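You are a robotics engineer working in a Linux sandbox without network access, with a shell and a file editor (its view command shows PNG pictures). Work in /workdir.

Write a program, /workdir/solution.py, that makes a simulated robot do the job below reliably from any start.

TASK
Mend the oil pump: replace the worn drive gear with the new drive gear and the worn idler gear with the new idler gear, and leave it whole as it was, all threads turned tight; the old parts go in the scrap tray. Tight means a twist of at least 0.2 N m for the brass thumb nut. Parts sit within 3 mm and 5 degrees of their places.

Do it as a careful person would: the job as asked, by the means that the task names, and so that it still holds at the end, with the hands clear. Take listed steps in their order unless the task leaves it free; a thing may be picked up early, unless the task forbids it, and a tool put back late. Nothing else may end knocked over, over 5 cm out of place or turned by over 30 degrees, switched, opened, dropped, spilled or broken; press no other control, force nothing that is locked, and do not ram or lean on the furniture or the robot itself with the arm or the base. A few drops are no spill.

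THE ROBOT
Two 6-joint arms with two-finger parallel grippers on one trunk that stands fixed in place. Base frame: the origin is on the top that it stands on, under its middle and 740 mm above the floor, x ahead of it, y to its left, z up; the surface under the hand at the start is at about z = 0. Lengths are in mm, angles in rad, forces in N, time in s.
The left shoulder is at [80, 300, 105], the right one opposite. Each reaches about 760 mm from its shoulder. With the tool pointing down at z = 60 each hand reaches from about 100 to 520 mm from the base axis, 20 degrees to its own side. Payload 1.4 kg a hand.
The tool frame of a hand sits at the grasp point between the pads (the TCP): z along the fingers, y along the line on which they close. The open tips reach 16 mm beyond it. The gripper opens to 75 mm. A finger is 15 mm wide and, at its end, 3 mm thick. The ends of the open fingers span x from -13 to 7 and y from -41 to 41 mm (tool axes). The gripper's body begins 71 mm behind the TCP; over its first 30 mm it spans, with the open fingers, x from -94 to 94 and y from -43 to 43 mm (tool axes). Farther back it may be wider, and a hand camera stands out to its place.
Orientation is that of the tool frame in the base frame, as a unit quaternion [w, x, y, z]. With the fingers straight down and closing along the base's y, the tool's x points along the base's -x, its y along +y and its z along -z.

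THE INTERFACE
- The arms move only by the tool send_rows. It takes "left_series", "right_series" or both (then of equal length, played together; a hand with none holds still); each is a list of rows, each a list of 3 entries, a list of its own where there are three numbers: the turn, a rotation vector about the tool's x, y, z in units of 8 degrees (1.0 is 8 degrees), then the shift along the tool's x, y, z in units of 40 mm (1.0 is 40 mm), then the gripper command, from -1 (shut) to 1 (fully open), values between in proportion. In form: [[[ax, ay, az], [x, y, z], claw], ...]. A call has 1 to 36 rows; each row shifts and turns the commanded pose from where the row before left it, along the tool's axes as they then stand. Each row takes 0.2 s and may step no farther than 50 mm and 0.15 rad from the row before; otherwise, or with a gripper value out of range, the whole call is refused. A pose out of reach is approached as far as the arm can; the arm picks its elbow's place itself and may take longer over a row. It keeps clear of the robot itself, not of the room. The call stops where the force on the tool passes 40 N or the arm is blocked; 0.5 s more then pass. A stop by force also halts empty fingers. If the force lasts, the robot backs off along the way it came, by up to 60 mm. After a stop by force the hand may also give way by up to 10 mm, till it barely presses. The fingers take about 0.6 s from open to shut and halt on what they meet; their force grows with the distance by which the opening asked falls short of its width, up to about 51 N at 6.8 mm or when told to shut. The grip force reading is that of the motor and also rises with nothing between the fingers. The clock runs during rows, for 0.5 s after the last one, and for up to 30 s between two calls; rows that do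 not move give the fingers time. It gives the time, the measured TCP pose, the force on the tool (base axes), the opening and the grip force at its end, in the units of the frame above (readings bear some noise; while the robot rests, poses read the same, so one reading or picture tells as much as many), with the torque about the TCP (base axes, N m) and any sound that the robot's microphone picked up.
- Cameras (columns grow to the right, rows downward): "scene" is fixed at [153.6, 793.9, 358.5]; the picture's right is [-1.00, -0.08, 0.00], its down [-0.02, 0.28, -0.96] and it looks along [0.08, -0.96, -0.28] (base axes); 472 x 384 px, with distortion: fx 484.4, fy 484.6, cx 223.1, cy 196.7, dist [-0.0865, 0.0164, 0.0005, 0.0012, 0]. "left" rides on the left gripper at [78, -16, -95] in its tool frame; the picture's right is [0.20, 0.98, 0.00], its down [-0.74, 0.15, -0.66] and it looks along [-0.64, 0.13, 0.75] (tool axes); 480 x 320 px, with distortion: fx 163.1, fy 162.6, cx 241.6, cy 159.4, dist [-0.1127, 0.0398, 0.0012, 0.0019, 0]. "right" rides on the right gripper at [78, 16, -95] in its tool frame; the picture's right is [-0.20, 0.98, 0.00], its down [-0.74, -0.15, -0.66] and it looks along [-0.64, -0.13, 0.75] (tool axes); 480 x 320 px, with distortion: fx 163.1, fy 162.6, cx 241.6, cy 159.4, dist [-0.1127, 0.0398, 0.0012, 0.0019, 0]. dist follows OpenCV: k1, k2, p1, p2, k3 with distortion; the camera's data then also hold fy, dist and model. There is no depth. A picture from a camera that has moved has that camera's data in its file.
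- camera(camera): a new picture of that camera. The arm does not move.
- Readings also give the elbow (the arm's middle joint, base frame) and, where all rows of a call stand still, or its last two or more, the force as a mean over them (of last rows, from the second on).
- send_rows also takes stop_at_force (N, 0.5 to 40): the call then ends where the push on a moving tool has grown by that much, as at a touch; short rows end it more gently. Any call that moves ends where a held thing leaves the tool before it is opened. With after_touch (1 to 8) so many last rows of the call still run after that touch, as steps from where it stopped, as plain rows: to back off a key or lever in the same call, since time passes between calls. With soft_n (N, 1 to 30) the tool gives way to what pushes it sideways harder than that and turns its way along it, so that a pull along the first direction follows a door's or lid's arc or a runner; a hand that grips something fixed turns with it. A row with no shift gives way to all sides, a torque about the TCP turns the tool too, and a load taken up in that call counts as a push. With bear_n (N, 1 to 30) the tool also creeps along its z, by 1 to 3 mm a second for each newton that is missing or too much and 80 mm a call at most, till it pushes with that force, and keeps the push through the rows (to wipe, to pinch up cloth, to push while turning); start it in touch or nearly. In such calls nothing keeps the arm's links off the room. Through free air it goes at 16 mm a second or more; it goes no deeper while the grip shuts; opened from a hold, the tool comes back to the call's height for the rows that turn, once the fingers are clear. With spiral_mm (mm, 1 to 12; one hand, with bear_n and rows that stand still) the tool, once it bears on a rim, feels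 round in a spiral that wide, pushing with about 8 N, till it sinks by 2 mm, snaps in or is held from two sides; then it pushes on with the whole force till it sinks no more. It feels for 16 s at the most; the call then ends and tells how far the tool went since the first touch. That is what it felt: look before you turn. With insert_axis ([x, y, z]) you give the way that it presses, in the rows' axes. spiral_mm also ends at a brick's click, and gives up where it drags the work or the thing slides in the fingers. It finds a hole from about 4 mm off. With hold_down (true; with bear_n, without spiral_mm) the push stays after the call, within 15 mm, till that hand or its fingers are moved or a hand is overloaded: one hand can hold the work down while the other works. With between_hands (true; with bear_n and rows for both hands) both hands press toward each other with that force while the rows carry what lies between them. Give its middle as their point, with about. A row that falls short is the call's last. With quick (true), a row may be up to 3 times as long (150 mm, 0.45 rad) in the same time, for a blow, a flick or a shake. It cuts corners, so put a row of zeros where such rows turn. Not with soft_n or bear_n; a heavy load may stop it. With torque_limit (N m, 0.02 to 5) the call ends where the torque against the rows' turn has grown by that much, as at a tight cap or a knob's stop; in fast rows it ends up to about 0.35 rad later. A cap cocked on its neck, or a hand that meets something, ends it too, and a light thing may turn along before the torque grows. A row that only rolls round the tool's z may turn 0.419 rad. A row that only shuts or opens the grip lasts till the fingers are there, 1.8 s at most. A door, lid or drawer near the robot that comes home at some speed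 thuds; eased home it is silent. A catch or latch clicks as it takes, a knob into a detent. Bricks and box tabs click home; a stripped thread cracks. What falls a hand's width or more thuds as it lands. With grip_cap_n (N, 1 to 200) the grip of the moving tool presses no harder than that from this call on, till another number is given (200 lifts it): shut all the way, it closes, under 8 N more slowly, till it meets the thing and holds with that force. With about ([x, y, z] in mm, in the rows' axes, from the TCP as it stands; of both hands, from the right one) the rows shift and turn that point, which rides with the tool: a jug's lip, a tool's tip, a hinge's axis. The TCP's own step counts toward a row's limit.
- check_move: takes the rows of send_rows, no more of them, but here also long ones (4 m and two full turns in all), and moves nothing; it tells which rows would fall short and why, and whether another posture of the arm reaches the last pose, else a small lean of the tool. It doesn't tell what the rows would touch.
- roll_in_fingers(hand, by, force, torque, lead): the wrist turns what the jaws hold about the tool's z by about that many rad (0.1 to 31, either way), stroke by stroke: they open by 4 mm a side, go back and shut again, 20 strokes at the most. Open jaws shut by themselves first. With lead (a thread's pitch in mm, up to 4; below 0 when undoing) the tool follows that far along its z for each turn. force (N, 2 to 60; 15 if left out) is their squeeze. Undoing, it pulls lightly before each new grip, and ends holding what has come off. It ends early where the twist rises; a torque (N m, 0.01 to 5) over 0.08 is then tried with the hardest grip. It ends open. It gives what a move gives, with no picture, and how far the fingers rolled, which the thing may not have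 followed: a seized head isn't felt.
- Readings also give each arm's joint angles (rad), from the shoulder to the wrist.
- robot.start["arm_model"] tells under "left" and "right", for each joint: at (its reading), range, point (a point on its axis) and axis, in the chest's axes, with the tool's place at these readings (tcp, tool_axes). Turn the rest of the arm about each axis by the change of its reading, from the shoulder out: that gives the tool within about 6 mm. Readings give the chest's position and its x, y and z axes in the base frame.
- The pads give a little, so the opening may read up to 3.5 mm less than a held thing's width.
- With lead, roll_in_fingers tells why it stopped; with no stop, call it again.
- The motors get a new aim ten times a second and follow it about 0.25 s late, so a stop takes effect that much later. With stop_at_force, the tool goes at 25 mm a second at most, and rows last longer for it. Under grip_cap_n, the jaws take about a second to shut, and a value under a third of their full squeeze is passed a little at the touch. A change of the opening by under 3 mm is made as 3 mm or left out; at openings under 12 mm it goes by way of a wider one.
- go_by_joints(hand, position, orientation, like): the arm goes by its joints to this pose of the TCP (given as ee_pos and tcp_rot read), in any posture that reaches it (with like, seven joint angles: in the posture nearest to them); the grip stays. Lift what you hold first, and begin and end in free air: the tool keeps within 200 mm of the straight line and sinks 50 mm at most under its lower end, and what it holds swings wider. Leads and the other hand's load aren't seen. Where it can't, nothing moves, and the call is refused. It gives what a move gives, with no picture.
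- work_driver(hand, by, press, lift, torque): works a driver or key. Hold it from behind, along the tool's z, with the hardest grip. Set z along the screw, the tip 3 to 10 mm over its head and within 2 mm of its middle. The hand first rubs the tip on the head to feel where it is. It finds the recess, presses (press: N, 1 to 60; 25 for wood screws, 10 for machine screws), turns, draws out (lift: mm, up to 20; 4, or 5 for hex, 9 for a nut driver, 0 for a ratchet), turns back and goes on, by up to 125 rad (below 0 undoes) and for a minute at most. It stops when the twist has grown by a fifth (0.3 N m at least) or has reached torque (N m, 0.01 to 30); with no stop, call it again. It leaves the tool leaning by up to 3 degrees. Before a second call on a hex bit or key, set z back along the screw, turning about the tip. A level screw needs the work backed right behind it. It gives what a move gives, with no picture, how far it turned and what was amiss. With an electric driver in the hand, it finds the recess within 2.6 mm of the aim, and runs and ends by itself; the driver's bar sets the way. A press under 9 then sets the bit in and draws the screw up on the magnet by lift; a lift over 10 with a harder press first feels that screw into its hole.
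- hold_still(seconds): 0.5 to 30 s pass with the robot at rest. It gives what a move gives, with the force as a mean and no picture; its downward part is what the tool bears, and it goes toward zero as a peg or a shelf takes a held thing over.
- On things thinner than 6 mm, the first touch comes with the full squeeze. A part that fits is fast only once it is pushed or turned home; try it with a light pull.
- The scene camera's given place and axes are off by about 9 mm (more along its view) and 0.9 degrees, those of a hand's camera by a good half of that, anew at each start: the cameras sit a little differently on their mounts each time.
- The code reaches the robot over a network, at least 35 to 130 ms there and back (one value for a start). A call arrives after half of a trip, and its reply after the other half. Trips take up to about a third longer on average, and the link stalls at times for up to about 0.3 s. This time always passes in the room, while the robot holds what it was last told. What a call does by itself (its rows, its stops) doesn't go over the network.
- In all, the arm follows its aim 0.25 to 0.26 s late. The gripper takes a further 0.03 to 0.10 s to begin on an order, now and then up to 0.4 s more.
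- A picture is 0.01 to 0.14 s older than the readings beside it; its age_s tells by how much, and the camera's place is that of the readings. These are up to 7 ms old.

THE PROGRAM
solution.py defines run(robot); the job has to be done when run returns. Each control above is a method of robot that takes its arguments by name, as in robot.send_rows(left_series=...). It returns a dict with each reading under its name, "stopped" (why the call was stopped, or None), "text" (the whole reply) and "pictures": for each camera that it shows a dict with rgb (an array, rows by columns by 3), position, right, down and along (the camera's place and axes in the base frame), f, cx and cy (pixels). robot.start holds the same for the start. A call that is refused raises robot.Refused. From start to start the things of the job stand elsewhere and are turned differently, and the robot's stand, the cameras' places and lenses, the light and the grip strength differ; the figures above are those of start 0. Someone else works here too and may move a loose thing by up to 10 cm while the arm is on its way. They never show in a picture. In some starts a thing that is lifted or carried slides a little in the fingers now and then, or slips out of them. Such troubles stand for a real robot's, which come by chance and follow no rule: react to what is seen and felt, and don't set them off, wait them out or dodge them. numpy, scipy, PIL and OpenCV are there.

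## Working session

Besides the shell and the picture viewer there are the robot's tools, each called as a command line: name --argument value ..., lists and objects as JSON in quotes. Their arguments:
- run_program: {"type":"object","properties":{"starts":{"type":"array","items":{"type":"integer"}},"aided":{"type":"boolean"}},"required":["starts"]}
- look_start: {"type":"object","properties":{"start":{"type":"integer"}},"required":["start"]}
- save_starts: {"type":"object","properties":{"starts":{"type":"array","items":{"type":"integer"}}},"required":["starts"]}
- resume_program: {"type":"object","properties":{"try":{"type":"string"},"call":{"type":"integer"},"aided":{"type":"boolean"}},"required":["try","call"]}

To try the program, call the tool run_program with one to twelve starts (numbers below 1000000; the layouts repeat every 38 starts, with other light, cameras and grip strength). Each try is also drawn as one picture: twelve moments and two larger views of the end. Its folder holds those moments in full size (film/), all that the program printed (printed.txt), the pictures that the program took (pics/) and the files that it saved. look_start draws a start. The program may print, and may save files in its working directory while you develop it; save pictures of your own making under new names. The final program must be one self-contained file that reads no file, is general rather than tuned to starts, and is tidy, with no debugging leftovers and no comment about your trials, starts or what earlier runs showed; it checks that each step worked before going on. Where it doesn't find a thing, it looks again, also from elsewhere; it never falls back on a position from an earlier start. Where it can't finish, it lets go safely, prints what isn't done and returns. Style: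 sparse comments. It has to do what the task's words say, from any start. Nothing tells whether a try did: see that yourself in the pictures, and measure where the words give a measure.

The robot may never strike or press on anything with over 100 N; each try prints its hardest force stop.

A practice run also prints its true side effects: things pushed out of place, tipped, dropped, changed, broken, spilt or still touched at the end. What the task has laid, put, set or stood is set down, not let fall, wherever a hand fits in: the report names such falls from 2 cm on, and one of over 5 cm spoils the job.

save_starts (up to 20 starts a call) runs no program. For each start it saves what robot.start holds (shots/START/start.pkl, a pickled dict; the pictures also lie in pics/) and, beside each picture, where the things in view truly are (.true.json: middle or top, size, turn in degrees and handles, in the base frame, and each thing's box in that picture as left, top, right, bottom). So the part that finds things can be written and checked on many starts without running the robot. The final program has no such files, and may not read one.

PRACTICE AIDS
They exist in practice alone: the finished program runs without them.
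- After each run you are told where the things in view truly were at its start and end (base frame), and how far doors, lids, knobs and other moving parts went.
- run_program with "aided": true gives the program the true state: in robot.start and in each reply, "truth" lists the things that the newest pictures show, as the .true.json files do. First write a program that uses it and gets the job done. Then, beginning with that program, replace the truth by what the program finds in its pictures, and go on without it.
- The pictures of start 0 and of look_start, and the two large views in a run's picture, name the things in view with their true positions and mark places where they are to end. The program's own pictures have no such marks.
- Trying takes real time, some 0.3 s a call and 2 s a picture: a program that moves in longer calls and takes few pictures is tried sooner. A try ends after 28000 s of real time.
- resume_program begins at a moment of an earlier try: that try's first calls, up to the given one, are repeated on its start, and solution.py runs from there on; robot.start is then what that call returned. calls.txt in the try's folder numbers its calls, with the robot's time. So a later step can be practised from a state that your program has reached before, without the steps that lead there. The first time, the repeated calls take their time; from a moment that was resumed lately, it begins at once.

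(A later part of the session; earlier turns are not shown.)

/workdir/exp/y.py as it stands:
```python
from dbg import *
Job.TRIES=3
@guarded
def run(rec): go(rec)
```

```bash
cd /workdir && cut -c1-200 runs/031_start0/log.txt | grep -v "  pump #" | head -170
```

```text
[0 0] STEP find the pump, the tray and the new gears
[52 100]   recognise #20 new drive gear 0 [ 192. -232.] 0.32 [ 193.4 -233.8   -2.3    0.1   -0.    12.5] 0.5s
[52 100]   recognise #20 new idler gear 0 [ 192. -232.] 0.36 [ 193.4 -233.8   -2.3    0.1   -0.    12.5] 0.5s
[52 100]   recognise #20 new drive gear 90 [ 192. -232.] 0.21 [ 180.3 -224.8   16.    43.6  -37.1  -22.4] 2.5s
[52 100]   recognise #20 new idler gear 90 [ 192. -232.] 0.23 [ 214.  -252.3   15.3  -45.2   35.2  160.1] 2.5s
[52 100]   recognise #20 new drive gear 37 [ 192. -232.] 0.10 [ 211.2 -226.     5.4  -29.6  -17.7 -131.1] 2.7s
[52 100]   recognise #20 new idler gear 37 [ 192. -232.] 0.12 [ 181.9 -241.2    2.    27.3   21.1   55.7] 2.9s
[59 130]   recognise #22 new drive gear 0 [264. 264.] 0.42 [264.8 266.3   0.5   0.   -0.2  -4.8] 0.5s
[59 130]   recognise #22 new drive gear 90 [264. 264.] 0.13 [247.8 277.2  23.   53.4 -20.8  -3.3] 2.6s
[59 130]   recognise #22 new drive gear 37 [264. 264.] 0.14 [248.7 252.9  -1.4  26.7  21.9  57.3] 2.3s
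[59 130] STEP unscrew a thumb nut
[59 130]   strokes left [-3. -2.]
[59 130]   strokes right [-0.9  2.7]
[71 153]  closed thumb nut 26.7 [0.4 0.4 0.1]
[89 209]   pull False 114.2 [-1.3 -3.4 -8.3]
[92 217]   pull False 115.3 [-1.3 -3.5 -7.9]
[95 225]   pull False 116.1 [ -0.8  -4.5 -10. ]
[98 233]   pull True 125.9 [-0.7 -1.3 -2.1]
[100 235]   held #26 0.83 [-3.  -0.2 23.8] d [-0.3 -0.2 -0.6 -0.  -0.1 -0. ] at [272.3 -37.5 117.9   0.1   0.3  -0. ] w 26.7 T[271.0, -37.0] z119.0 y-77.0 t1
[100 235]  put right [144.  -88.    0.    0.    0.  -85.3]
[102 240]   held #27 0.79 [-2.7 -0.1 23.5] d [ 0.2  0.  -0.2  0.  -0.2 -0. ] at [141.3 -92.1  36.1   0.2   0.7 -85.1] w 26.7 T[139.0, -92.0] z37.0 y-162.0 t2
[104 243]  let go [143.1 -88.7  -1.2   0.2   0.3 -85.3] [ 1.2 -0.2 11.9]
[108 247]   sight #28 thumb nut 0.95 [142.9 -90.4  -0.5   0.1   0.4 -85.3] d [-0.4 -1.1  0.5] T[141.0, -89.0] z0.0 y-162.0 t0
[108 247] STEP unscrew a thumb nut
[108 247]   strokes left [0. 0.]
[108 247]   strokes right [-1.3  2.3]
[117 258]  closed thumb nut 26.5 [ 0.4  0.2 -0. ]
[135 314]   pull False 115.7 [ -2.3  -3.  -10.6]
[138 323]   pull False 117.5 [ -1.7  -2.5 -10.2]
[141 331]   pull False 117.5 [ -1.5  -2.6 -11.2]
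[144 340]   pull True 127.1 [-1.7 -1.8 -2.4]
[146 342]   held #32 0.76 [-2.3 -0.1 25.4] d [ 0.9 -0.1 -0.3 -0.  -0.5 -0. ] at [ 275.7 -161.6  119.8    0.4   -0.1   -0.1] w 26.5 T[273.0, -161.0] z122.0 y9.0 t1
[146 342]  put right [ 284.  -276.     0.     0.     0.  -123.7]
[148 349]   held #33 0.87 [-2.2 -0.1 24.9] d [ 0.1 -0.  -0.5  0.  -0.3  0. ] at [ 281.9 -276.4   38.7    0.6   -0.1 -123.8] w 26.5 T[279.0, -274.0] z42.0 y-114.0 t1
[151 354]  let go [ 287.2 -274.9   -3.5   -0.1   -0.1 -123.6] [ 1.1  0.3 12.1]
[155 359]   sight #34 thumb nut 0.96 [ 286.1 -275.4   -2.3   -0.    -0.2 -123.6] d [-0.9 -0.3  0.6] T[284.0, -274.0] z0.0 y-114.0 t0
[155 359] STEP take the cover off
[155 359]  choose cover (np.float64(3.8), 'right', 0.0, 0.0) 0.8s
[164 372]  closed cover 53.5 [-0.2 -0.2 -1. ]
[166 374]   held #38 0.71 [-1.3 -0.1 17.4] d [-0.1 -0.1 -0.1  0.1 -0.4 -0. ] at [272.9 -99.2 103.6  -0.2  -0.4  -0. ] w 53.5 T[271.0, -98.0] z104.0 y-90.0 t0
[166 374]  put right [ 388. -308.    0.    0.    0. -143.]
[168 382]   held #39 0.71 [-1.3 -0.1 17.4] d [-0.  0. -0.  0. -0.  0.] at [ 386.1 -308.3   34.4    0.1    0.4 -143.3] w 53.5 T[385.0, -308.0] z36.0 y127.0 t0
[170 386]  let go [ 389.2 -307.6   -2.    -0.3    0.1 -142.9] [ 1.  -0.3  8.5]
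[174 390]   sight #40 cover 0.72 [ 389.8 -309.1   -2.1   -0.1    0.5 -142.9] d [ 1.1 -1.  -0.4] T[388.0, -308.0] z0.0 y127.0 t0
[174 390] STEP scrap the worn drive gear
[174 390]  choose worn drive gear (np.float64(2.7), 'right', np.float64(1.57), 0.0) 0.6s
[184 407]  closed worn drive gear 11.1 [-0.4 -0.1 -0.7]
[186 410]   held #44 0.20 0.23 0.11 0.15 [-1.7  0.1 52.3] d [0. 0. 0. 0. 0. 0.] at [272.8 -83.3  75.2  -0.1   0.    0. ] w 11.1 T[272.0, -82.0] z75.0 y-91.0 t0
[188 417]   sight #45 scrap tray 0.96 [ 203.9 -428.1   -6.8    0.2    0.4   79.6] d [-1.3 -2.5 -1.7] T[203.0, -424.0] z0.0 y-101.0 t0
[188 417]  put right [ 191.6 -395.3   -3.     0.     0.  -172. ]
[190 420]   held #46 0.13 0.15 0.18 0.14 [-1.7  0.1 52.3] d [0. 0. 0. 0. 0. 0.] at [ 191.5 -397.1   32.2    0.1    0.3 -171.6] w 11.1 T[190.0, -396.0] z34.0 y98.0 t0
[192 424]  let go [ 193.  -396.8    1.8   -0.2    0.3 -171.8] [-0.1 -2.2 17.6]
[195 429] STEP scrap the worn idler gear
[195 429]  choose worn idler gear (np.float64(3.0), 'right', np.float64(1.18), 0.0) 0.5s
[204 443]  closed worn idler gear 11.1 [-0.5  0.5 -0.1]
[206 446]   held #50 0.52 0.54 0.53 0.39 [-2.4 -0.3 52.6] d [-0.7 -0.2  0.2  0.  -0.3  0.1] at [ 273.7 -114.7   75.3   -0.2   -0.4   -0.1] w 11.1 T[272.0, -114.0] z75.0 y-72.0 t0
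[208 454]   sight #51 scrap tray 0.97 [ 203.5 -428.8   -7.5    0.1    0.3   79.1] d [-0.4 -0.7 -0.7] T[203.0, -424.0] z0.0 y-101.0 t0
[208 454]  put right [ 215.5 -461.6   -3.4    0.    -0.  -113.7]
[210 456]   held #52 0.70 [-2.8 -0.2 52.6] d [-0.3  0.1  0.   0.  -0.4  0.2] at [ 215.5 -462.1   31.7   -0.1    0.3 -113.6] w 11.1 T[214.0, -460.0] z32.0 y174.0 t1
[212 460]  let go [ 216.5 -464.3    2.6   -0.5    0.6 -113.8] [ 0.9 -1.4 17. ]
[215 466] STEP fit the new drive gear
[215 466]  choose new drive gear (np.float64(2.9), 'left', np.float64(5.5), 0.2) 1.3s
[219 475]   sight #53 new drive gear 0.41 [266.7 267.8  -1.9  -0.1  -0.1  -4.7] d [ 1.9  1.5 -2.4] T[261.0, 268.0] z0.0 y-5.0 t0
[222 478]   sight #54 new drive gear 0.44 [267.  267.   -2.7   0.1   0.1  -4.7] d [ 0.3 -0.8 -0.8] T[261.0, 268.0] z0.0 y-5.0 t0
[226 482]   sight #55 new drive gear 0.48 [266.6 267.1  -2.3   0.2   0.4  -4.7] d [-0.3  0.1  0.3] T[261.0, 268.0] z0.0 y-5.0 t0
[227 484]  closed new drive gear 11.1 [ 0.8  0.1 -0.6]
[229 486]   held #56 0.49 0.50 0.29 0.51 [ 8.8 -0.1 51.6] d [0.1 0.2 0.1 0.1 0.3 0.1] at [265.7 267.3  31.9   0.7   0.3  -4.8] w 11.1 T[260.0, 268.0] z35.0 y-5.0 t0
[231 491]   held #57 0.44 0.45 0.43 0.27 [ 8.8 -0.2 51.7] d [ 0.1 -0.1  0.1  0.1 -0.1  0.4] at [269.9 -88.6 110.   -1.5   2.5 -18.8] w 11.1 T[266.0, -86.0] z110.0 y-18.0 t3
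[234 493]   held #58 0.51 0.51 0.27 0.51 [ 9.1 -0.3 51.4] d [ 0.3 -0.1 -0.3  0.1  0.1  0. ] at [273.2 -84.7  82.4   0.   -0.2 -18. ] w 11.1 T[271.0, -84.0] z83.0 y-18.0 t1
[236 496]   held #59 0.40 0.39 0.36 0.41 [ 9.4 -0.4 51. ] d [ 0.3 -0.1 -0.3  0.1  0.2  0.1] at [271.  -86.9  70.5   0.2   5.  -18.4] w 11.1 T[269.0, -83.0] z70.0 y-18.0 t5
[238 499]    press [ -0.3  -4.1  22.3  -0.1   5.8 -18. ] [ 3.1 -3.5  0.6]
[239 500]    press [  0.2  -0.6  20.6  -0.2   6.4 -18. ] [ 1.5 -5.2  0.1]
[240 503]    press [ -1.8   0.7  11.2   0.5  -0.2 -17.7] [-1.9  4.  -2.3]
[241 505]    press [ -0.8  -0.4  -0.3   0.1   0.4 -17.8] [ 1.  -4.3  1.4]
[243 506]   held #60 0.49 0.48 0.44 0.50 [ 9.5 -0.4 50.9] d [ 0.1  0.  -0.1 -0.  -0.3  0.1] at [272.6 -85.6  34.4  -0.1   0.7 -17.9] w 11.1 T[270.0, -84.0] z35.0 y-17.0 t0
[243 506]  let go [272.6 -85.6  34.4  -0.1   0.7 -17.9] [ 1.1 -0.1 -1.7]
[246 510] STEP fit the new idler gear
[246 510]  choose new idler gear (np.float64(2.2), 'right', np.float64(5.5), 0.0) 0.9s
[250 521]   sight #61 new idler gear 0.46 [ 194.9 -235.2   -2.3    0.1   -0.    13.3] d [ 1.5 -1.4  0. ] T[192.0, -234.0] z0.0 y-59.0 t0
[253 523]   sight #62 new idler gear 0.46 [ 194.9 -235.7   -2.8    0.    -0.    13.1] d [ 0.1 -0.5 -0.5] T[192.0, -234.0] z0.0 y-59.0 t0
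[255 526]   sight #63 new idler gear 0.46 [ 194.8 -235.9   -3.     0.1   -0.1   12.9] d [-0.1 -0.3 -0.2] T[192.0, -234.0] z0.0 y-59.0 t0
[256 527]  closed new idler gear 11.1 [-0.4 -0.1  0.3]
[258 530]   held #64 0.47 0.47 0.44 0.47 [-1.  -0.3 52.6] d [ 0.5 -0.3 -0.2 -0.1  0.  -0.4] at [ 195.6 -235.2   33.    -0.1   -0.2   13.4] w 10.9 T[193.0, -234.0] z36.0 y-59.0 t0
[260 537]   held #65 0.49 0.49 0.15 0.48 [-0.8 -0.3 52.5] d [ 0.1  0.  -0.1  0.   0.1  0. ] at [ 272.8 -115.8  113.1   -0.4   -0.5  143.5] w 10.9 T[270.0, -115.0] z114.0 y71.0 t1
[263 540]   held #66 0.49 0.48 0.48 0.50 [-0.8 -0.2 52.3] d [ 0.   0.1 -0.2  0.   0.1  0.2] at [ 271.9 -116.7   82.6    0.1    0.2  143.1] w 10.9 T[270.0, -116.0] z84.0 y71.0 t0
[265 542]   held #67 0.45 0.47 0.45 0.46 [-0.6 -0.3 52.1] d [ 0.1 -0.1 -0.2 -0.  -0.  -0.1] at [ 270.8 -112.8   73.7    0.    -5.6  143.6] w 10.9 T[268.0, -115.0] z73.0 y72.0 t6
[271 550]    press [  1.6   5.4  21.8  -0.1  -6.3 143.6] [-1.2  0.8  5.1]
[272 552]    press [  1.    0.8  21.4  -0.   -6.9 144. ] [ 0.5  3.3 -0.6]
[273 554]    press [ -0.7  -0.5  14.4   0.5  -0.4 143.5] [-2.5 -0.8 -1.9]
[274 556]    press [ -0.3   1.    0.7  -0.1  -0.2 143.8] [-1.  -0.6  7.2]
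[276 557]   held #68 0.43 0.42 0.45 0.50 [-0.6 -0.2 52. ] d [ 0.   0.1 -0.1  0.  -0.1  0.1] at [ 272.1 -116.9   36.3   -0.    -0.3  143.4] w 10.9 T[270.0, -116.0] z37.0 y72.0 t0
[276 557]  let go [ 272.1 -116.9   36.3   -0.    -0.3  143.4] [-1.1 -0.5  1.3]
[279 561] STEP put the cover on
[279 561]  choose cover (np.float64(3.2), 'right', 0.0, 0.0) 0.2s
[282 569]   sight #69 cover 0.72 [ 390.5 -310.1   -1.9   -0.1    0.6 -143.2] d [ 0.8 -1.   0.2] T[388.0, -308.0] z0.0 y127.0 t0
[285 572]   sight #70 cover 0.72 [ 390.5 -310.5   -1.9   -0.     0.8 -143.1] d [-0.  -0.3  0. ] T[388.0, -308.0] z0.0 y127.0 t0
[287 574]   sight #71 cover 0.72 [ 389.9 -310.3   -1.9    0.     0.8 -143.2] d [-0.6  0.1 -0. ] T[388.0, -308.0] z0.0 y127.0 t0
[288 576]  closed cover 53.5 [ 0.3 -0.6 -1.1]
[290 578]   held #72 0.71 [-0.5 -0.1 17.1] d [ 0.3 -0.  -0.3 -0.   0.   0. ] at [ 390.7 -309.6   32.3    0.     0.7 -143.1] w 53.5 T[389.0, -308.0] z34.0 y127.0 t0
[292 586]   held #73 0.71 [-0.5 -0.1 17.1] d [ 0. -0.  0. -0.  0. -0.] at [ 271.  -102.7  122.7    0.4    0.3   -0.2] w 53.5 T[269.0, -101.0] z122.0 y-90.0 t1
[295 588]   held #74 0.70 [-0.5 -0.2 17.1] d [-0. -0.  0.  0.  0. -0.] at [273.3 -99.6 113.1  -0.2  -0.2  -0.2] w 53.5 T[271.0, -98.0] z114.0 y-90.0 t0
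[303 600]    press [ 1.3  0.9 20.9 -0.5 -0.7 -0.1] [0.2 0.3 0.1]
[304 603]    press [ 0.   1.7 -0.9 -0.4 -0.5  0.1] [0.3 0.1 6.2]
[305 604]  let go [ 272.4 -100.    69.    -0.4   -0.5   -0.2] [-0.7  0.  -1.2]
[308 608] STEP screw a thumb nut tight
[308 608]   strokes right [-0.9  2.7]
[308 608]   strokes right [-0.9  2.7]
[308 608]   strokes left [-3. -2.]
[308 608]  choose thumb nut (np.float64(3.6), 'right', np.float64(1.18), 0.0) 0.6s
[311 613]   sight #75 thumb nut 0.89 [143.4 -88.6  -0.1   0.1   0.4 -85.3] d [0.5 1.8 0.3] T[141.0, -89.0] z0.0 y-162.0 t0
[314 616]   sight #76 thumb nut 0.94 [142.1 -88.9   0.2   0.1   0.4 -85.4] d [-1.4 -0.2  0.3] T[141.0, -89.0] z0.0 y-162.0 t0
[318 620]   sight #77 thumb nut 0.95 [141.3 -89.4   0.5   0.2   0.3 -85.3] d [-0.8 -0.5  0.3] T[141.0, -89.0] z0.0 y-162.0 t0
[319 622]  closed thumb nut 26.7 [1.1 0.3 0.2]
[321 624]   held #78 0.80 [-0.5 -0.  20.1] d [-0.7 -0.  -0.1 -0.   0.1  0. ] at [142.  -89.3  35.5   0.4   0.8 -85.2] w 26.7 T[141.0, -89.0] z35.0 y-162.0 t0
[321 624]   strokes right [-0.9  2.7]
[323 629]   held #79 0.84 [-0.6 -0.1 20. ] d [-0.1 -0.  -0.  -0.  -0.   0. ] at [269.2 -41.  117.3   0.7   0.6   1.1] w 26.7 T[267.0, -39.0] z117.0 y-76.0 t2
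[326 631]   held #80 0.79 [-0.5 -0.1 20. ] d [ 0.  -0.  -0.  -0.  -0.1  0. ] at [271.6 -39.4 105.8   0.5   0.2   1.2] w 26.7 T[269.0, -38.0] z106.0 y-76.0 t1
[328 635]    press [ 0.9  0.2  7.2 -0.1 -0.2  1.3] [0.8 1.7 6.1]
[330 642]    press [ -1.9  -0.4   6.1   0.1  -0.1 156.1] [-2.5  0.3 -8.9]
[330 642]   pull False 113.3 [-2.5  0.3 -8.9]
[331 643]   strokes right [-0.9  2.7]
[334 649]    STOP right [273.8 -41.6 115.   -0.8  -1.2 -19.6] [ 0.4 -0.7  1.4] [0.37, -0.41, -0.04] right joints allow a turn about the tool's z of: [3.491, -0.698] | stopped in row 4 (right hand): th
[363 673]   tighten False [0.05, 0.04, 0.01, 0.06, 0.03, 0.04, 0.07, 0.04, 0.07, 0.09]
[368 687]    STOP right [274.3 -41.5 114.3  -0.5  -0.8 -15.8] [ 0.5 -0.4  0.3] [0.27, -0.42, -0.05] right joints allow a turn about the tool's z of: [3.665, -0.524] | stopped in row 4 (right hand): th
[397 711]   tighten False [0.05, 0.04, 0.06, 0.03, 0.11, 0.04, 0.03, 0.1, 0.05, 0.06]
[402 725]    STOP right [274.9 -42.3 110.9  -0.7  -1.3  -9.2] [ 0.3 -0.3 -0.2] [0.39, -0.51, -0.03] right joints allow a turn about the tool's z of: [3.491, -0.698] | stopped in row 4 (right hand): th
[431 749]   tighten False [0.09, 0.03, 0.09, 0.03, 0.06, 0.08, 0.06, 0.14, 0.05, 0.07]
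[434 755]    STOP right [273.6 -41.2 110.5  -0.5  -1.   -4.8] [0.9 0.7 0. ] [0.31, -0.44, -0.06] right joints allow a turn about the tool's z of: [3.491, -0.698] | stopped in row 4 (right hand): the t
[463 780]   tighten False [0.04, 0.05, 0.05, 0.03, 0.07, 0.06, 0.03, 0.06, 0.02, 0.02]
[466 785]    STOP right [273.8 -40.6 110.7  -0.6  -0.7 -34.5] [ 0.3 -1.   0.2] [0.36, -0.44, -0.09] right joints allow a turn about the tool's z of: [3.665, -0.524] | stopped in row 4 (right hand): th
[495 810]   tighten False [0.04, 0.1, 0.07, 0.06, 0.06, 0.06, 0.05, 0.05, 0.07, 0.03]
[500 823]    STOP right [274.8 -41.1 109.6  -0.1  -0.6  21.4] [-0.9 -0.7 -0.8] [0.35, -0.4, -0.06] right joints allow a turn about the tool's z of: [3.84, -0.349] | stopped in row 4 (right hand): the 
[529 848]   tighten False [0.05, 0.02, 0.05, 0.03, 0.06, 0.03, 0.08, 0.06, 0.02, 0.06]
[532 853]    STOP right [274.4 -40.8 108.7   0.   -0.6  34.9] [-0.5 -2.   0.6] [0.35, -0.22, -0.08] right joints allow a turn about the tool's z of: [3.84, -0.349] | stopped in row 4 (right hand): the
[561 878]   tighten False [0.05, 0.05, 0.06, 0.07, 0.02, 0.08, 0.07, 0.07, 0.04, 0.09]
[564 884]    STOP right [274.8 -41.  107.2  -0.1  -0.6  11.2] [-1.3 -1.1 -0.4] [0.33, -0.42, -0.07] right joints allow a turn about the tool's z of: [3.84, -0.349] | stopped in row 4 (right hand): the
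[593 908]   tighten False [0.1, 0.07, 0.04, 0.03, 0.05, 0.05, 0.09, 0.05, 0.04, 0.06]
[596 914]    STOP right [274.5 -41.2 108.1  -0.3  -1.    7. ] [-1.5 -1.6  0.1] [0.38, -0.39, -0.16] right joints allow a turn about the tool's z of: [3.665, -0.524] | stopped in row 5 (right hand): th
[601 920]   tighten True [0.04, 0.06, -0.03, -0.16, 0.21, 0.41, 0.54, -0.02, 0.02]
[601 920] STEP screw a thumb nut tight
[601 920]   strokes right [-1.3  2.3]
[601 920]   strokes right [-1.3  2.3]
[601 920]  choose thumb nut (np.float64(3.7), 'right', np.float64(0.0), 0.0) 0.7s
[604 927]   sight #81 thumb nut 0.96 [ 284.3 -275.3   -3.9   -0.    -0.2 -123.7] d [-1.8  0.1 -1.6] T[284.0, -274.0] z0.0 y-114.0 t0
[607 930]   sight #82 thumb nut 0.95 [ 283.7 -274.8   -3.1    0.    -0.2 -123.6] d [-0.6  0.5  0.7] T[284.0, -274.0] z0.0 y-114.0 t0
[611 934]   sight #83 thumb nut 0.94 [ 283.  -274.1   -2.4    0.    -0.2 -123.6] d [-0.7  0.7  0.7] T[284.0, -274.0] z0.0 y-114.0 t0
[612 936]  closed thumb nut 26.5 [ 0.2  0.8 -1.2]
[614 938]   held #84 0.90 [-0.8 -0.1 18.8] d [-0.1 -0.1  0.  -0.   0.4  0. ] at [ 283.7 -274.6   33.3    0.5   -0.3 -123.5] w 26.5 T[284.0, -274.0] z36.0 y-115.0 t0
[614 938]   strokes right [-1.3  2.3]
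[616 946]   held #85 0.79 [-0.8 -0.1 19. ] d [ 0.1 -0.   0.1  0.   0.1  0. ] at [ 269.8 -162.9  119.9    0.2   -0.5    6.5] w 26.5 T[268.0, -162.0] z121.0 y16.0 t1
[619 948]   held #86 0.76 [-0.9 -0.2 19.1] d [-0.1 -0.   0.1 -0.   0.1  0. ] at [ 271.  -164.   106.5    0.1    0.1    6.9] w 26.5 T[269.0, -163.0] z108.0 y16.0 t0
[623 954]    press [ 0.6  1.3  5.8  0.1 -0.4  6.8] [-1.2  1.1  4.8]
[625 961]    press [ -2.5   2.    6.    0.3  -0.3 161.8] [  0.    2.1 -12.5]
[625 961]   pull False 112.2 [  0.    2.1 -12.5]
[626 962]   strokes right [-1.3  2.3]
[629 968]    STOP right [ 272.1 -165.2  114.8   -1.    -0.5  -48.4] [ 0.5 -0.3 -0.5] [0.11, -0.59, -0.04] right joints allow a turn about the tool's z of: [3.491, -0.873] | stopped in row 4 (right han
[658 992]   tighten False [0.06, 0.06, 0.06, 0.04, 0.07, 0.04, 0.1, 0.04, 0.07, 0.03]
[675 1054]    STOP right [ 271.9 -165.7  109.7   -0.1   -0.3   34.8] [-0.1 -0.1 -1.7] [0.02, -0.09, -0.1] right joints allow a turn about the tool's z of: [3.316, -0.873] | stopped in row 7 (right han
[704 1078]   tighten False [0.06, 0.03, 0.05, 0.07, 0.02, 0.04, 0.07, 0.07, 0.06, 0.06]
[706 1080]    STOP right [ 270.4 -159.4  107.4   -0.3    0.7  -56.5] [-0.6  0.6 -0.4] [0.02, 0.0, -0.02] right hand out of reach, approached as far as the arm can: row 1 (row 1: the arm can't take tha
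[706 1080] PRINT Trying to screw a thumb nut tight: the right arm was stopped: out of reach
[708 1083]   strokes left [0. 0.]
[708 1083]   strokes right [-1.3  2.3]
[708 1083]   strokes right [-1.3  2.3]
[717 1092]  closed thumb nut 26.3 [-0.2  0.3  0.2]
[720 1103]    STOP right [ 270.2 -164.1  108.2    0.2    0.    14.1] [-0.6  1.1  0.1] [-0.41, 0.11, -0.06] right joints allow a turn about the tool's z of: [1.745, -2.618] | stopped in row 21 (right h
[738 1121]   tighten True [0.07, 0.07, 0.06, 0.08, 0.09, 0.25, 0.37, 0.55, 0.02, 0.0]
[738 1121] STEP clear the hands
[741 1127] PRINT The pump is mended.
```

```bash
cd /workdir && wc -l src/*.py exp/dbg.py exp/y.py tools/*.py && cat src/i_job.py
```

```text
   100 src/a_geometry.py
   226 src/b_vision.py
   172 src/c_shapes.py
   339 src/d_arm.py
   109 src/e_parts.py
   163 src/f_search.py
   164 src/g_shop.py
   259 src/h_handling.py
   317 src/i_job.py
    89 exp/dbg.py
     4 exp/y.py
     6 tools/build.py
    51 tools/dev.py
    12 tools/layouts.py
     7 tools/pics.py
    33 tools/refine.py
    16 tools/sheet.py
    14 tools/table.py
    42 tools/vt.py
  2123 total


# ---------------------------------------------------------------- the job

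class Job(Handling):
    """The steps of the repair, each tried again after a mishap."""

    TRIES = 6

    def __init__(self, robot):
        super().__init__(robot)
        self.nuts = [Thing("thumb nut", "nut", frame([0, y, NUT_SEAT])) for y in STUDS]
        self.cover, self.tray = Thing("cover", "cover", frame([0, 0, DECK])), Thing("scrap tray", "tray")
        self.worn, self.new = ([Thing(f"{state} {kind} gear", kind, frame([0, y, GEAR_SEAT])) for kind, y in BORES.items()]
                               for state in ("worn", "new"))
        self.things = [*self.nuts, self.cover, self.tray, *self.worn, *self.new]

    def steps(self):
        return ([("find the pump, the tray and the new gears", self.take_stock, None)]
                + [("unscrew a thumb nut", self.unscrew, nut) for nut in self.nuts]
                + [("take the cover off", self.uncover, self.cover)]
                + [(f"scrap the {gear.name}", self.scrap, gear) for gear in self.worn]
                + [(f"fit the {gear.name}", self.fit_gear, gear) for gear in self.new]
                + [("put the cover on", self.fit_cover, self.cover)]
                + [("screw a thumb nut tight", self.screw_on, nut) for nut in self.nuts])

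    def work(self):
        steps = self.steps()
        while steps and self.attempt(*steps[0]):
            steps.pop(0)
        self.attempt("clear the hands", self.withdraw, None)
        print("Not done: " + "; ".join(step[0] for step in steps) if steps else "The pump is mended.")

    def attempt(self, title, step, thing):
        for again in range(self.TRIES):
            try:
                if again:
                    self.recover()
                step(thing)
                return True
            except (Trouble, self.robot.Refused) as trouble:
                print(f"Trying to {title}: {trouble}")
        return False

    def recover(self):
        """Frees the working hand: it sets down what it holds, and rises."""
        arm = self.active
        if arm and self.held_by(arm):
            self.park(arm)
        elif arm:
            arm.grip(min(max(arm.width + 14, arm.opening), OPEN))
            arm.move(shifted(arm.pose, max(130 - arm.pose[2, 3], 0) * UP), 10)

    def withdraw(self, _):
        self.recover()
        if self.active:
            self.cross(self.active, self.home(self.active))

    def take_stock(self, _):
        if not self.survey:
            for arm in self.arms:
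                self.must(arm, arm.move(pointing([250, arm.chain.foot[1], 160], 0, -0.1)))
            for arm in self.arms:
                self.use(arm)
                if arm.find_mount() < 0.6:
                    print(f"The {arm.side} camera shows its fingers poorly.")
            shots = self.look_round()
            self.survey = survey_pump(self.arms, shots)
            if not self.survey:
                raise Trouble("cannot find the pump")
            for thing in (*self.nuts, self.cover, *self.worn):
                thing.set(self.survey.pose @ thing.seat, self.survey)
            self.fixtures += [shape for pose in find_leaflet(shots) for shape in placed(LEAFLET, pose)]
            self.plain = (in_all(shots, 2, texture) < 0.45) & (in_all(shots, 2, colour) < 0.5)
            self.search([self.tray], shots)
            self.search(self.new, shots)
        for things in ([self.tray], self.new):
            if any(thing.lost for thing in things):
                self.find(*(thing for thing in things if thing.lost))

    # ------------------------------------------------------------ nuts

    def strokes(self, arm, nut):
        """The widest range of headings through which an arm can turn a nut on its stud."""
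        seat, shapes = self.survey.pose @ nut.seat, self.shapes(nut)
        headings = arm.bearing(seat[:3, 3]) + np.arange(-2.2, 2.3, 0.2)
        costs = [self.cost(arm, [nut.grasp(heading, 0, shifted(seat, z * UP)) for z in (1, 16)], nut.width + 14, shapes)
                 for heading in headings]
        runs = [[heading for heading, _ in run] for fine, run in
                itertools.groupby(zip(headings, costs), lambda pair: pair[1] < 4) if fine]
        run = max(runs, key=len, default=[0.0])
        spare = max(run[-1] - run[0] - 3.6, 0) / 2
        return run[0] + spare, run[-1] - spare

    def arc(self, arm, nut, start, end, rise=0.0, rate=0.35):
        """Joint readings that roll the hand about a nut on its stud, from one heading to another."""
        path = [None]
        for share in np.linspace(0, 1, int(abs(end - start) / rate) + 2)[1:]:
            pose = shifted(nut.pose, share * rise * UP)
            path.append(arm.solve(nut.grasp(start + share * (end - start), 0, pose), path[-1]))
        return path[1:]

    def regrip(self, arm, nut, start, end):
        path = self.arc(arm, nut, start, end, rate=0.4)
        self.must(arm, arm.follow([self.opening(nut), *path, path[-1], 0.0], ease=False, quick=True))
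        if abs(arm.width - nut.width + 0.5) > 3.5:
            raise Trouble("the fingers did not close on the nut")

    def comes_off(self, arm):
        """A light pull on the nut in the fingers."""
        before = arm.pose
        self.must(arm, arm.press([shifted(before, 7 * UP)], 4))
        return arm.pose[2, 3] - before[2, 3] > 4

    def unscrew(self, nut):
        if nut.anchor is not self.survey:
            return self.find(nut) if nut.lost else None
        ranges = {arm: self.strokes(arm, nut) for arm in self.arms}
        arm = max(self.arms, key=lambda each: np.ptp(ranges[each]) - each.reach(nut.pose[:3, 3]) / 150)
        low, high = ranges[arm]
        if high - low < 0.7:
            raise Trouble("no room to turn the nut")
        self.close_on(nut, Grasp(0, arm, (low + high) / 2, 0.0))
        start, rise = (low + high) / 2, PITCH / (2 * np.pi)
        while nut.local[2, 3] < NUT_SEAT + 16:
            self.must(arm, arm.follow(self.arc(arm, nut, start, high, (high - start) * rise), quick=True))
            nut.local = shifted(nut.local, (high - start) * rise * UP)
            if nut.local[2, 3] > NUT_SEAT + 5.5 and self.comes_off(arm):
                nut.local = shifted(nut.local, 6 * UP)
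                self.lift(arm, nut, 18)
                return self.park(arm)
            start = low
            nut.local[2, 3] = min(nut.local[2, 3], STUD_TOP - 1.5)
            self.regrip(arm, nut, high, low)
        raise Trouble("the nut does not come off")

    def start_nut(self, nut):
        """Sets a nut on its stud and turns it till the thread holds. Returns the arm."""
        def after(arm, held):
            return 6 - np.ptp(self.strokes(arm, nut)) if np.ptp(self.strokes(arm, nut)) > 1.5 else np.inf

        arm = self.fetch(nut, after, (0.0,))
        low, high = self.strokes(arm, nut)

        def tool(z, heading=high, shift=0):
            yaw = yaw_of(pointing([0, 0, 0], heading) @ nut.local)
            return upright(apply(self.survey.pose, [0, nut.seat[1, 3], z]) + shift, yaw) @ inv(nut.local)

        self.travel(arm, tool(118))
        self.look_over(arm)
        arm.relax()
        for _ in range(4):
            self.must(arm, arm.move(tool(107), 8))
            self.look_over(arm)
            shift = arm.settle(tool(100), 0.7, nut.local[:3, 3])
            self.must(arm, arm.press([tool(91, high, shift)]))
            path = [arm.q]
            for heading in np.linspace(high, low, int((high - low) / 0.14) + 2)[1:]:
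                path.append(arm.solve(tool(91.5, heading, shift), path[-1]))
            self.must(arm, arm.follow(path[1:], ease=False))
            if not self.comes_off(arm):
                arm.load = 0.0
                nut.set(self.survey.pose @ frame([0, nut.seat[1, 3], STUD_TOP - 2 - PITCH * (high - low) / 6.3]), self.survey)
                arm.relax()
                return arm
            self.must(arm, arm.move(tool(107, low), 8))
        raise Trouble("the nut does not take the thread")

    def screw_on(self, nut):
        if nut.anchor is self.survey:
            arm = max(self.arms, key=lambda each: np.ptp(self.strokes(each, nut)))
            low, high = self.strokes(arm, nut)
            self.close_on(nut, Grasp(0, arm, low, 0.0))
        else:
            arm = self.start_nut(nut)
            low, high = self.strokes(arm, nut)
        sink = PITCH * (high - low) / (2 * np.pi)
        for _ in range(int(12 / sink)):
            self.regrip(arm, nut, low, high)
            near = nut.local[2, 3] - sink < NUT_SEAT + 1
            path = self.arc(arm, nut, high, low, -sink, 0.12 if near else 0.3)
            if not arm.follow(path, ease=False, quick=not near, torque_limit=0.15):
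                heading = np.arctan2(*arm.pose[1::-1, 1]) - np.pi / 2
                heading = (low + high) / 2 + wrap(heading - (low + high) / 2)
                if self.tighten(arm, nut, heading, low, high):
                    return
            nut.local[2, 3] = max(nut.local[2, 3] - sink, NUT_SEAT)
        raise Trouble("the nut does not come tight")

    def tighten(self, arm, nut, heading, low, high):
        """Turns a nut on in small steps till the twist is well over what is asked."""
        start = min(high, (low + high) / 2 + 0.9)
        self.regrip(arm, nut, heading, start)
        twists = []
        for q in self.arc(arm, nut, start, low, rate=0.1):
            self.must(arm, arm.follow([q], ease=False))
            twists.append(arm.reply[arm.side + "_torque"][2])
            if twists[-1] > 0.45 or len(twists) > 3 and min(twists[-4:]) > 0.33:
                arm.grip(self.opening(nut))
                self.must(arm, arm.move(shifted(arm.pose, 25 * UP), 8))
                nut.local = nut.seat
                return True
        return False

    # ------------------------------------------------------------ cover and gears

    def look_over(self, arm):
        self.sight_held(arm, self.sight_pump(arm))

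    def over_seat(self, thing):
        """A held thing's pose from its seat."""
        return inv(self.survey.pose @ thing.seat) @ thing.pose

    def uncover(self, cover):
        if cover.anchor is self.survey:
            self.park(self.fetch(cover, lambda arm, held: self.placing(cover, arm, held, np.eye(3), [arm])[0]))
        elif cover.lost:
            self.find(cover)

    def scrap(self, gear):
        def placing(arm, held):
            options, shapes = [(np.inf, None)], self.shapes(gear)
            heading = np.arctan2(*inv(held)[1::-1, 1]) - np.pi / 2
            for x, y, turn in itertools.product((-30, 30), (-18, 18), (-0.8, 0, 0.8)):
                place = apply(self.tray.pose, [x, y, 4])
                pose = upright(place, arm.bearing(place) + turn - heading)
                near = sum(max(70 - norm(place - other.pose[:3, 3]), 0) for other in self.worn if other.anchor is self.tray)
                options.append((self.cost(arm, [pose @ inv(held)], gear.width + 24, shapes) + near / 10, pose))
            return min(options, key=lambda pair: pair[0])

        if self.tray.lost:
            self.find(self.tray)
        if gear.anchor is not self.tray:
            arm = self.fetch(gear, lambda arm, held: placing(arm, held)[0])
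            self.travel(arm, shifted(placing(arm, gear.local)[1] @ inv(gear.local), 80 * UP))
            self.sight(arm, self.tray, 10)
            self.put(arm, placing(arm, gear.local)[1], self.tray)

    def fit_gear(self, gear):
        """Puts a gear in tipped, so that one side of the pocket's rim guides it, with its teeth in the other's gaps."""
        out = np.array([0, np.sign(gear.seat[1, 3]), 0])
        mates = [yaw_of(other.local) for other in self.new if other.anchor is self.survey and other is not gear]
        phase = TOOTH / 2 - sum(mates)

        def tool(held, yaw, z, aside=0.0, tip=0.0):
            face = frame([0, gear.seat[1, 3], DECK + z] + aside * out, rot(np.cross(UP, out) * tip) @ spin(yaw))
            return self.survey.pose @ face @ frame(-STUB * UP) @ inv(held)

        def best_yaw(arm, held):
            ways = [(yaw, [tool(held, yaw, 6, -4, 0.105), tool(held, yaw, -10), tool(held, yaw, -20)])
                    for yaw in phase + TOOTH * np.arange(10)]
            return min((self.cost(arm, way, gear.width + 17, self.shapes(gear)), yaw) for yaw, way in ways)

        if gear.anchor is self.survey:
            return
        arm = self.fetch(gear, lambda arm, held: best_yaw(arm, held)[0])
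        yaw, shift = best_yaw(arm, gear.local)[1], np.zeros(3)

        def at(*place):
            return shifted(tool(gear.local, yaw + twist, *place), shift)

        twist = 0.0
        self.travel(arm, at(55))
        self.look_over(arm)
        self.must(arm, arm.move(at(25), 10))
        arm.relax()
        self.look_over(arm)
        for twist in (0.0, 0.0, 0.08, -0.08, 0.16, -0.16, 0.3):
            shift = np.zeros(3)
            self.must(arm, arm.move(at(14, -4, 0.105), 6))
            self.look_over(arm)
            shift = arm.settle(at(6, -4, 0.105), 1.2, apply(gear.local, STUB * UP)) * [1, 1, 0.5]
            self.must(arm, arm.press([at(-2.5, -4, 0.105)]))
            self.must(arm, arm.press([at(-3.5, 4, 0.105)], 1.5))
            self.must(arm, arm.press([at(-10, 1.5)], 1.5))
            if self.over_seat(gear)[2, 3] < 20:
                self.must(arm, arm.press([at(-31)], 3))
            arm.relax()
            if self.over_seat(gear)[2, 3] < 3:
                self.look_over(arm)
                turned = yaw_of(self.over_seat(gear))
                self.let_go(arm, self.survey, 30)
                gear.local = gear.seat @ upright([0, 0, 0], turned)
                return
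            self.must(arm, arm.move(at(8), 4))
        raise Trouble(f"the {gear.name} does not go in")

    def fit_cover(self, cover):
        def tool(held, z):
            return self.survey.pose @ frame(z * UP) @ inv(held)

        def after(arm, held):
            return self.cost(arm, [tool(held, z) for z in (DECK + 3, 108)], OPEN, self.shapes(cover))

        if cover.anchor is self.survey:
            return
        arm = self.fetch(cover, after)
        self.travel(arm, tool(cover.local, 125))
        self.look_over(arm)
        arm.relax()
        for _ in range(6):
            self.must(arm, arm.move(tool(cover.local, 113), 5))
            self.look_over(arm)
            shift = arm.settle(tool(cover.local, 106), 0.7, cover.local[:3, 3])
            self.must(arm, arm.press([shifted(tool(cover.local, 90), shift)]))
            if self.over_seat(cover)[2, 3] < 25:
                self.must(arm, arm.press([shifted(tool(cover.local, DECK - 6), shift)], 3))
            arm.relax()
            if self.over_seat(cover)[2, 3] < 2.5:
                self.let_go(arm, self.survey, 45)
                cover.local = cover.seat
                return
        raise Trouble("the cover does not go on")


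def run(robot):
    Job(robot).work()
```

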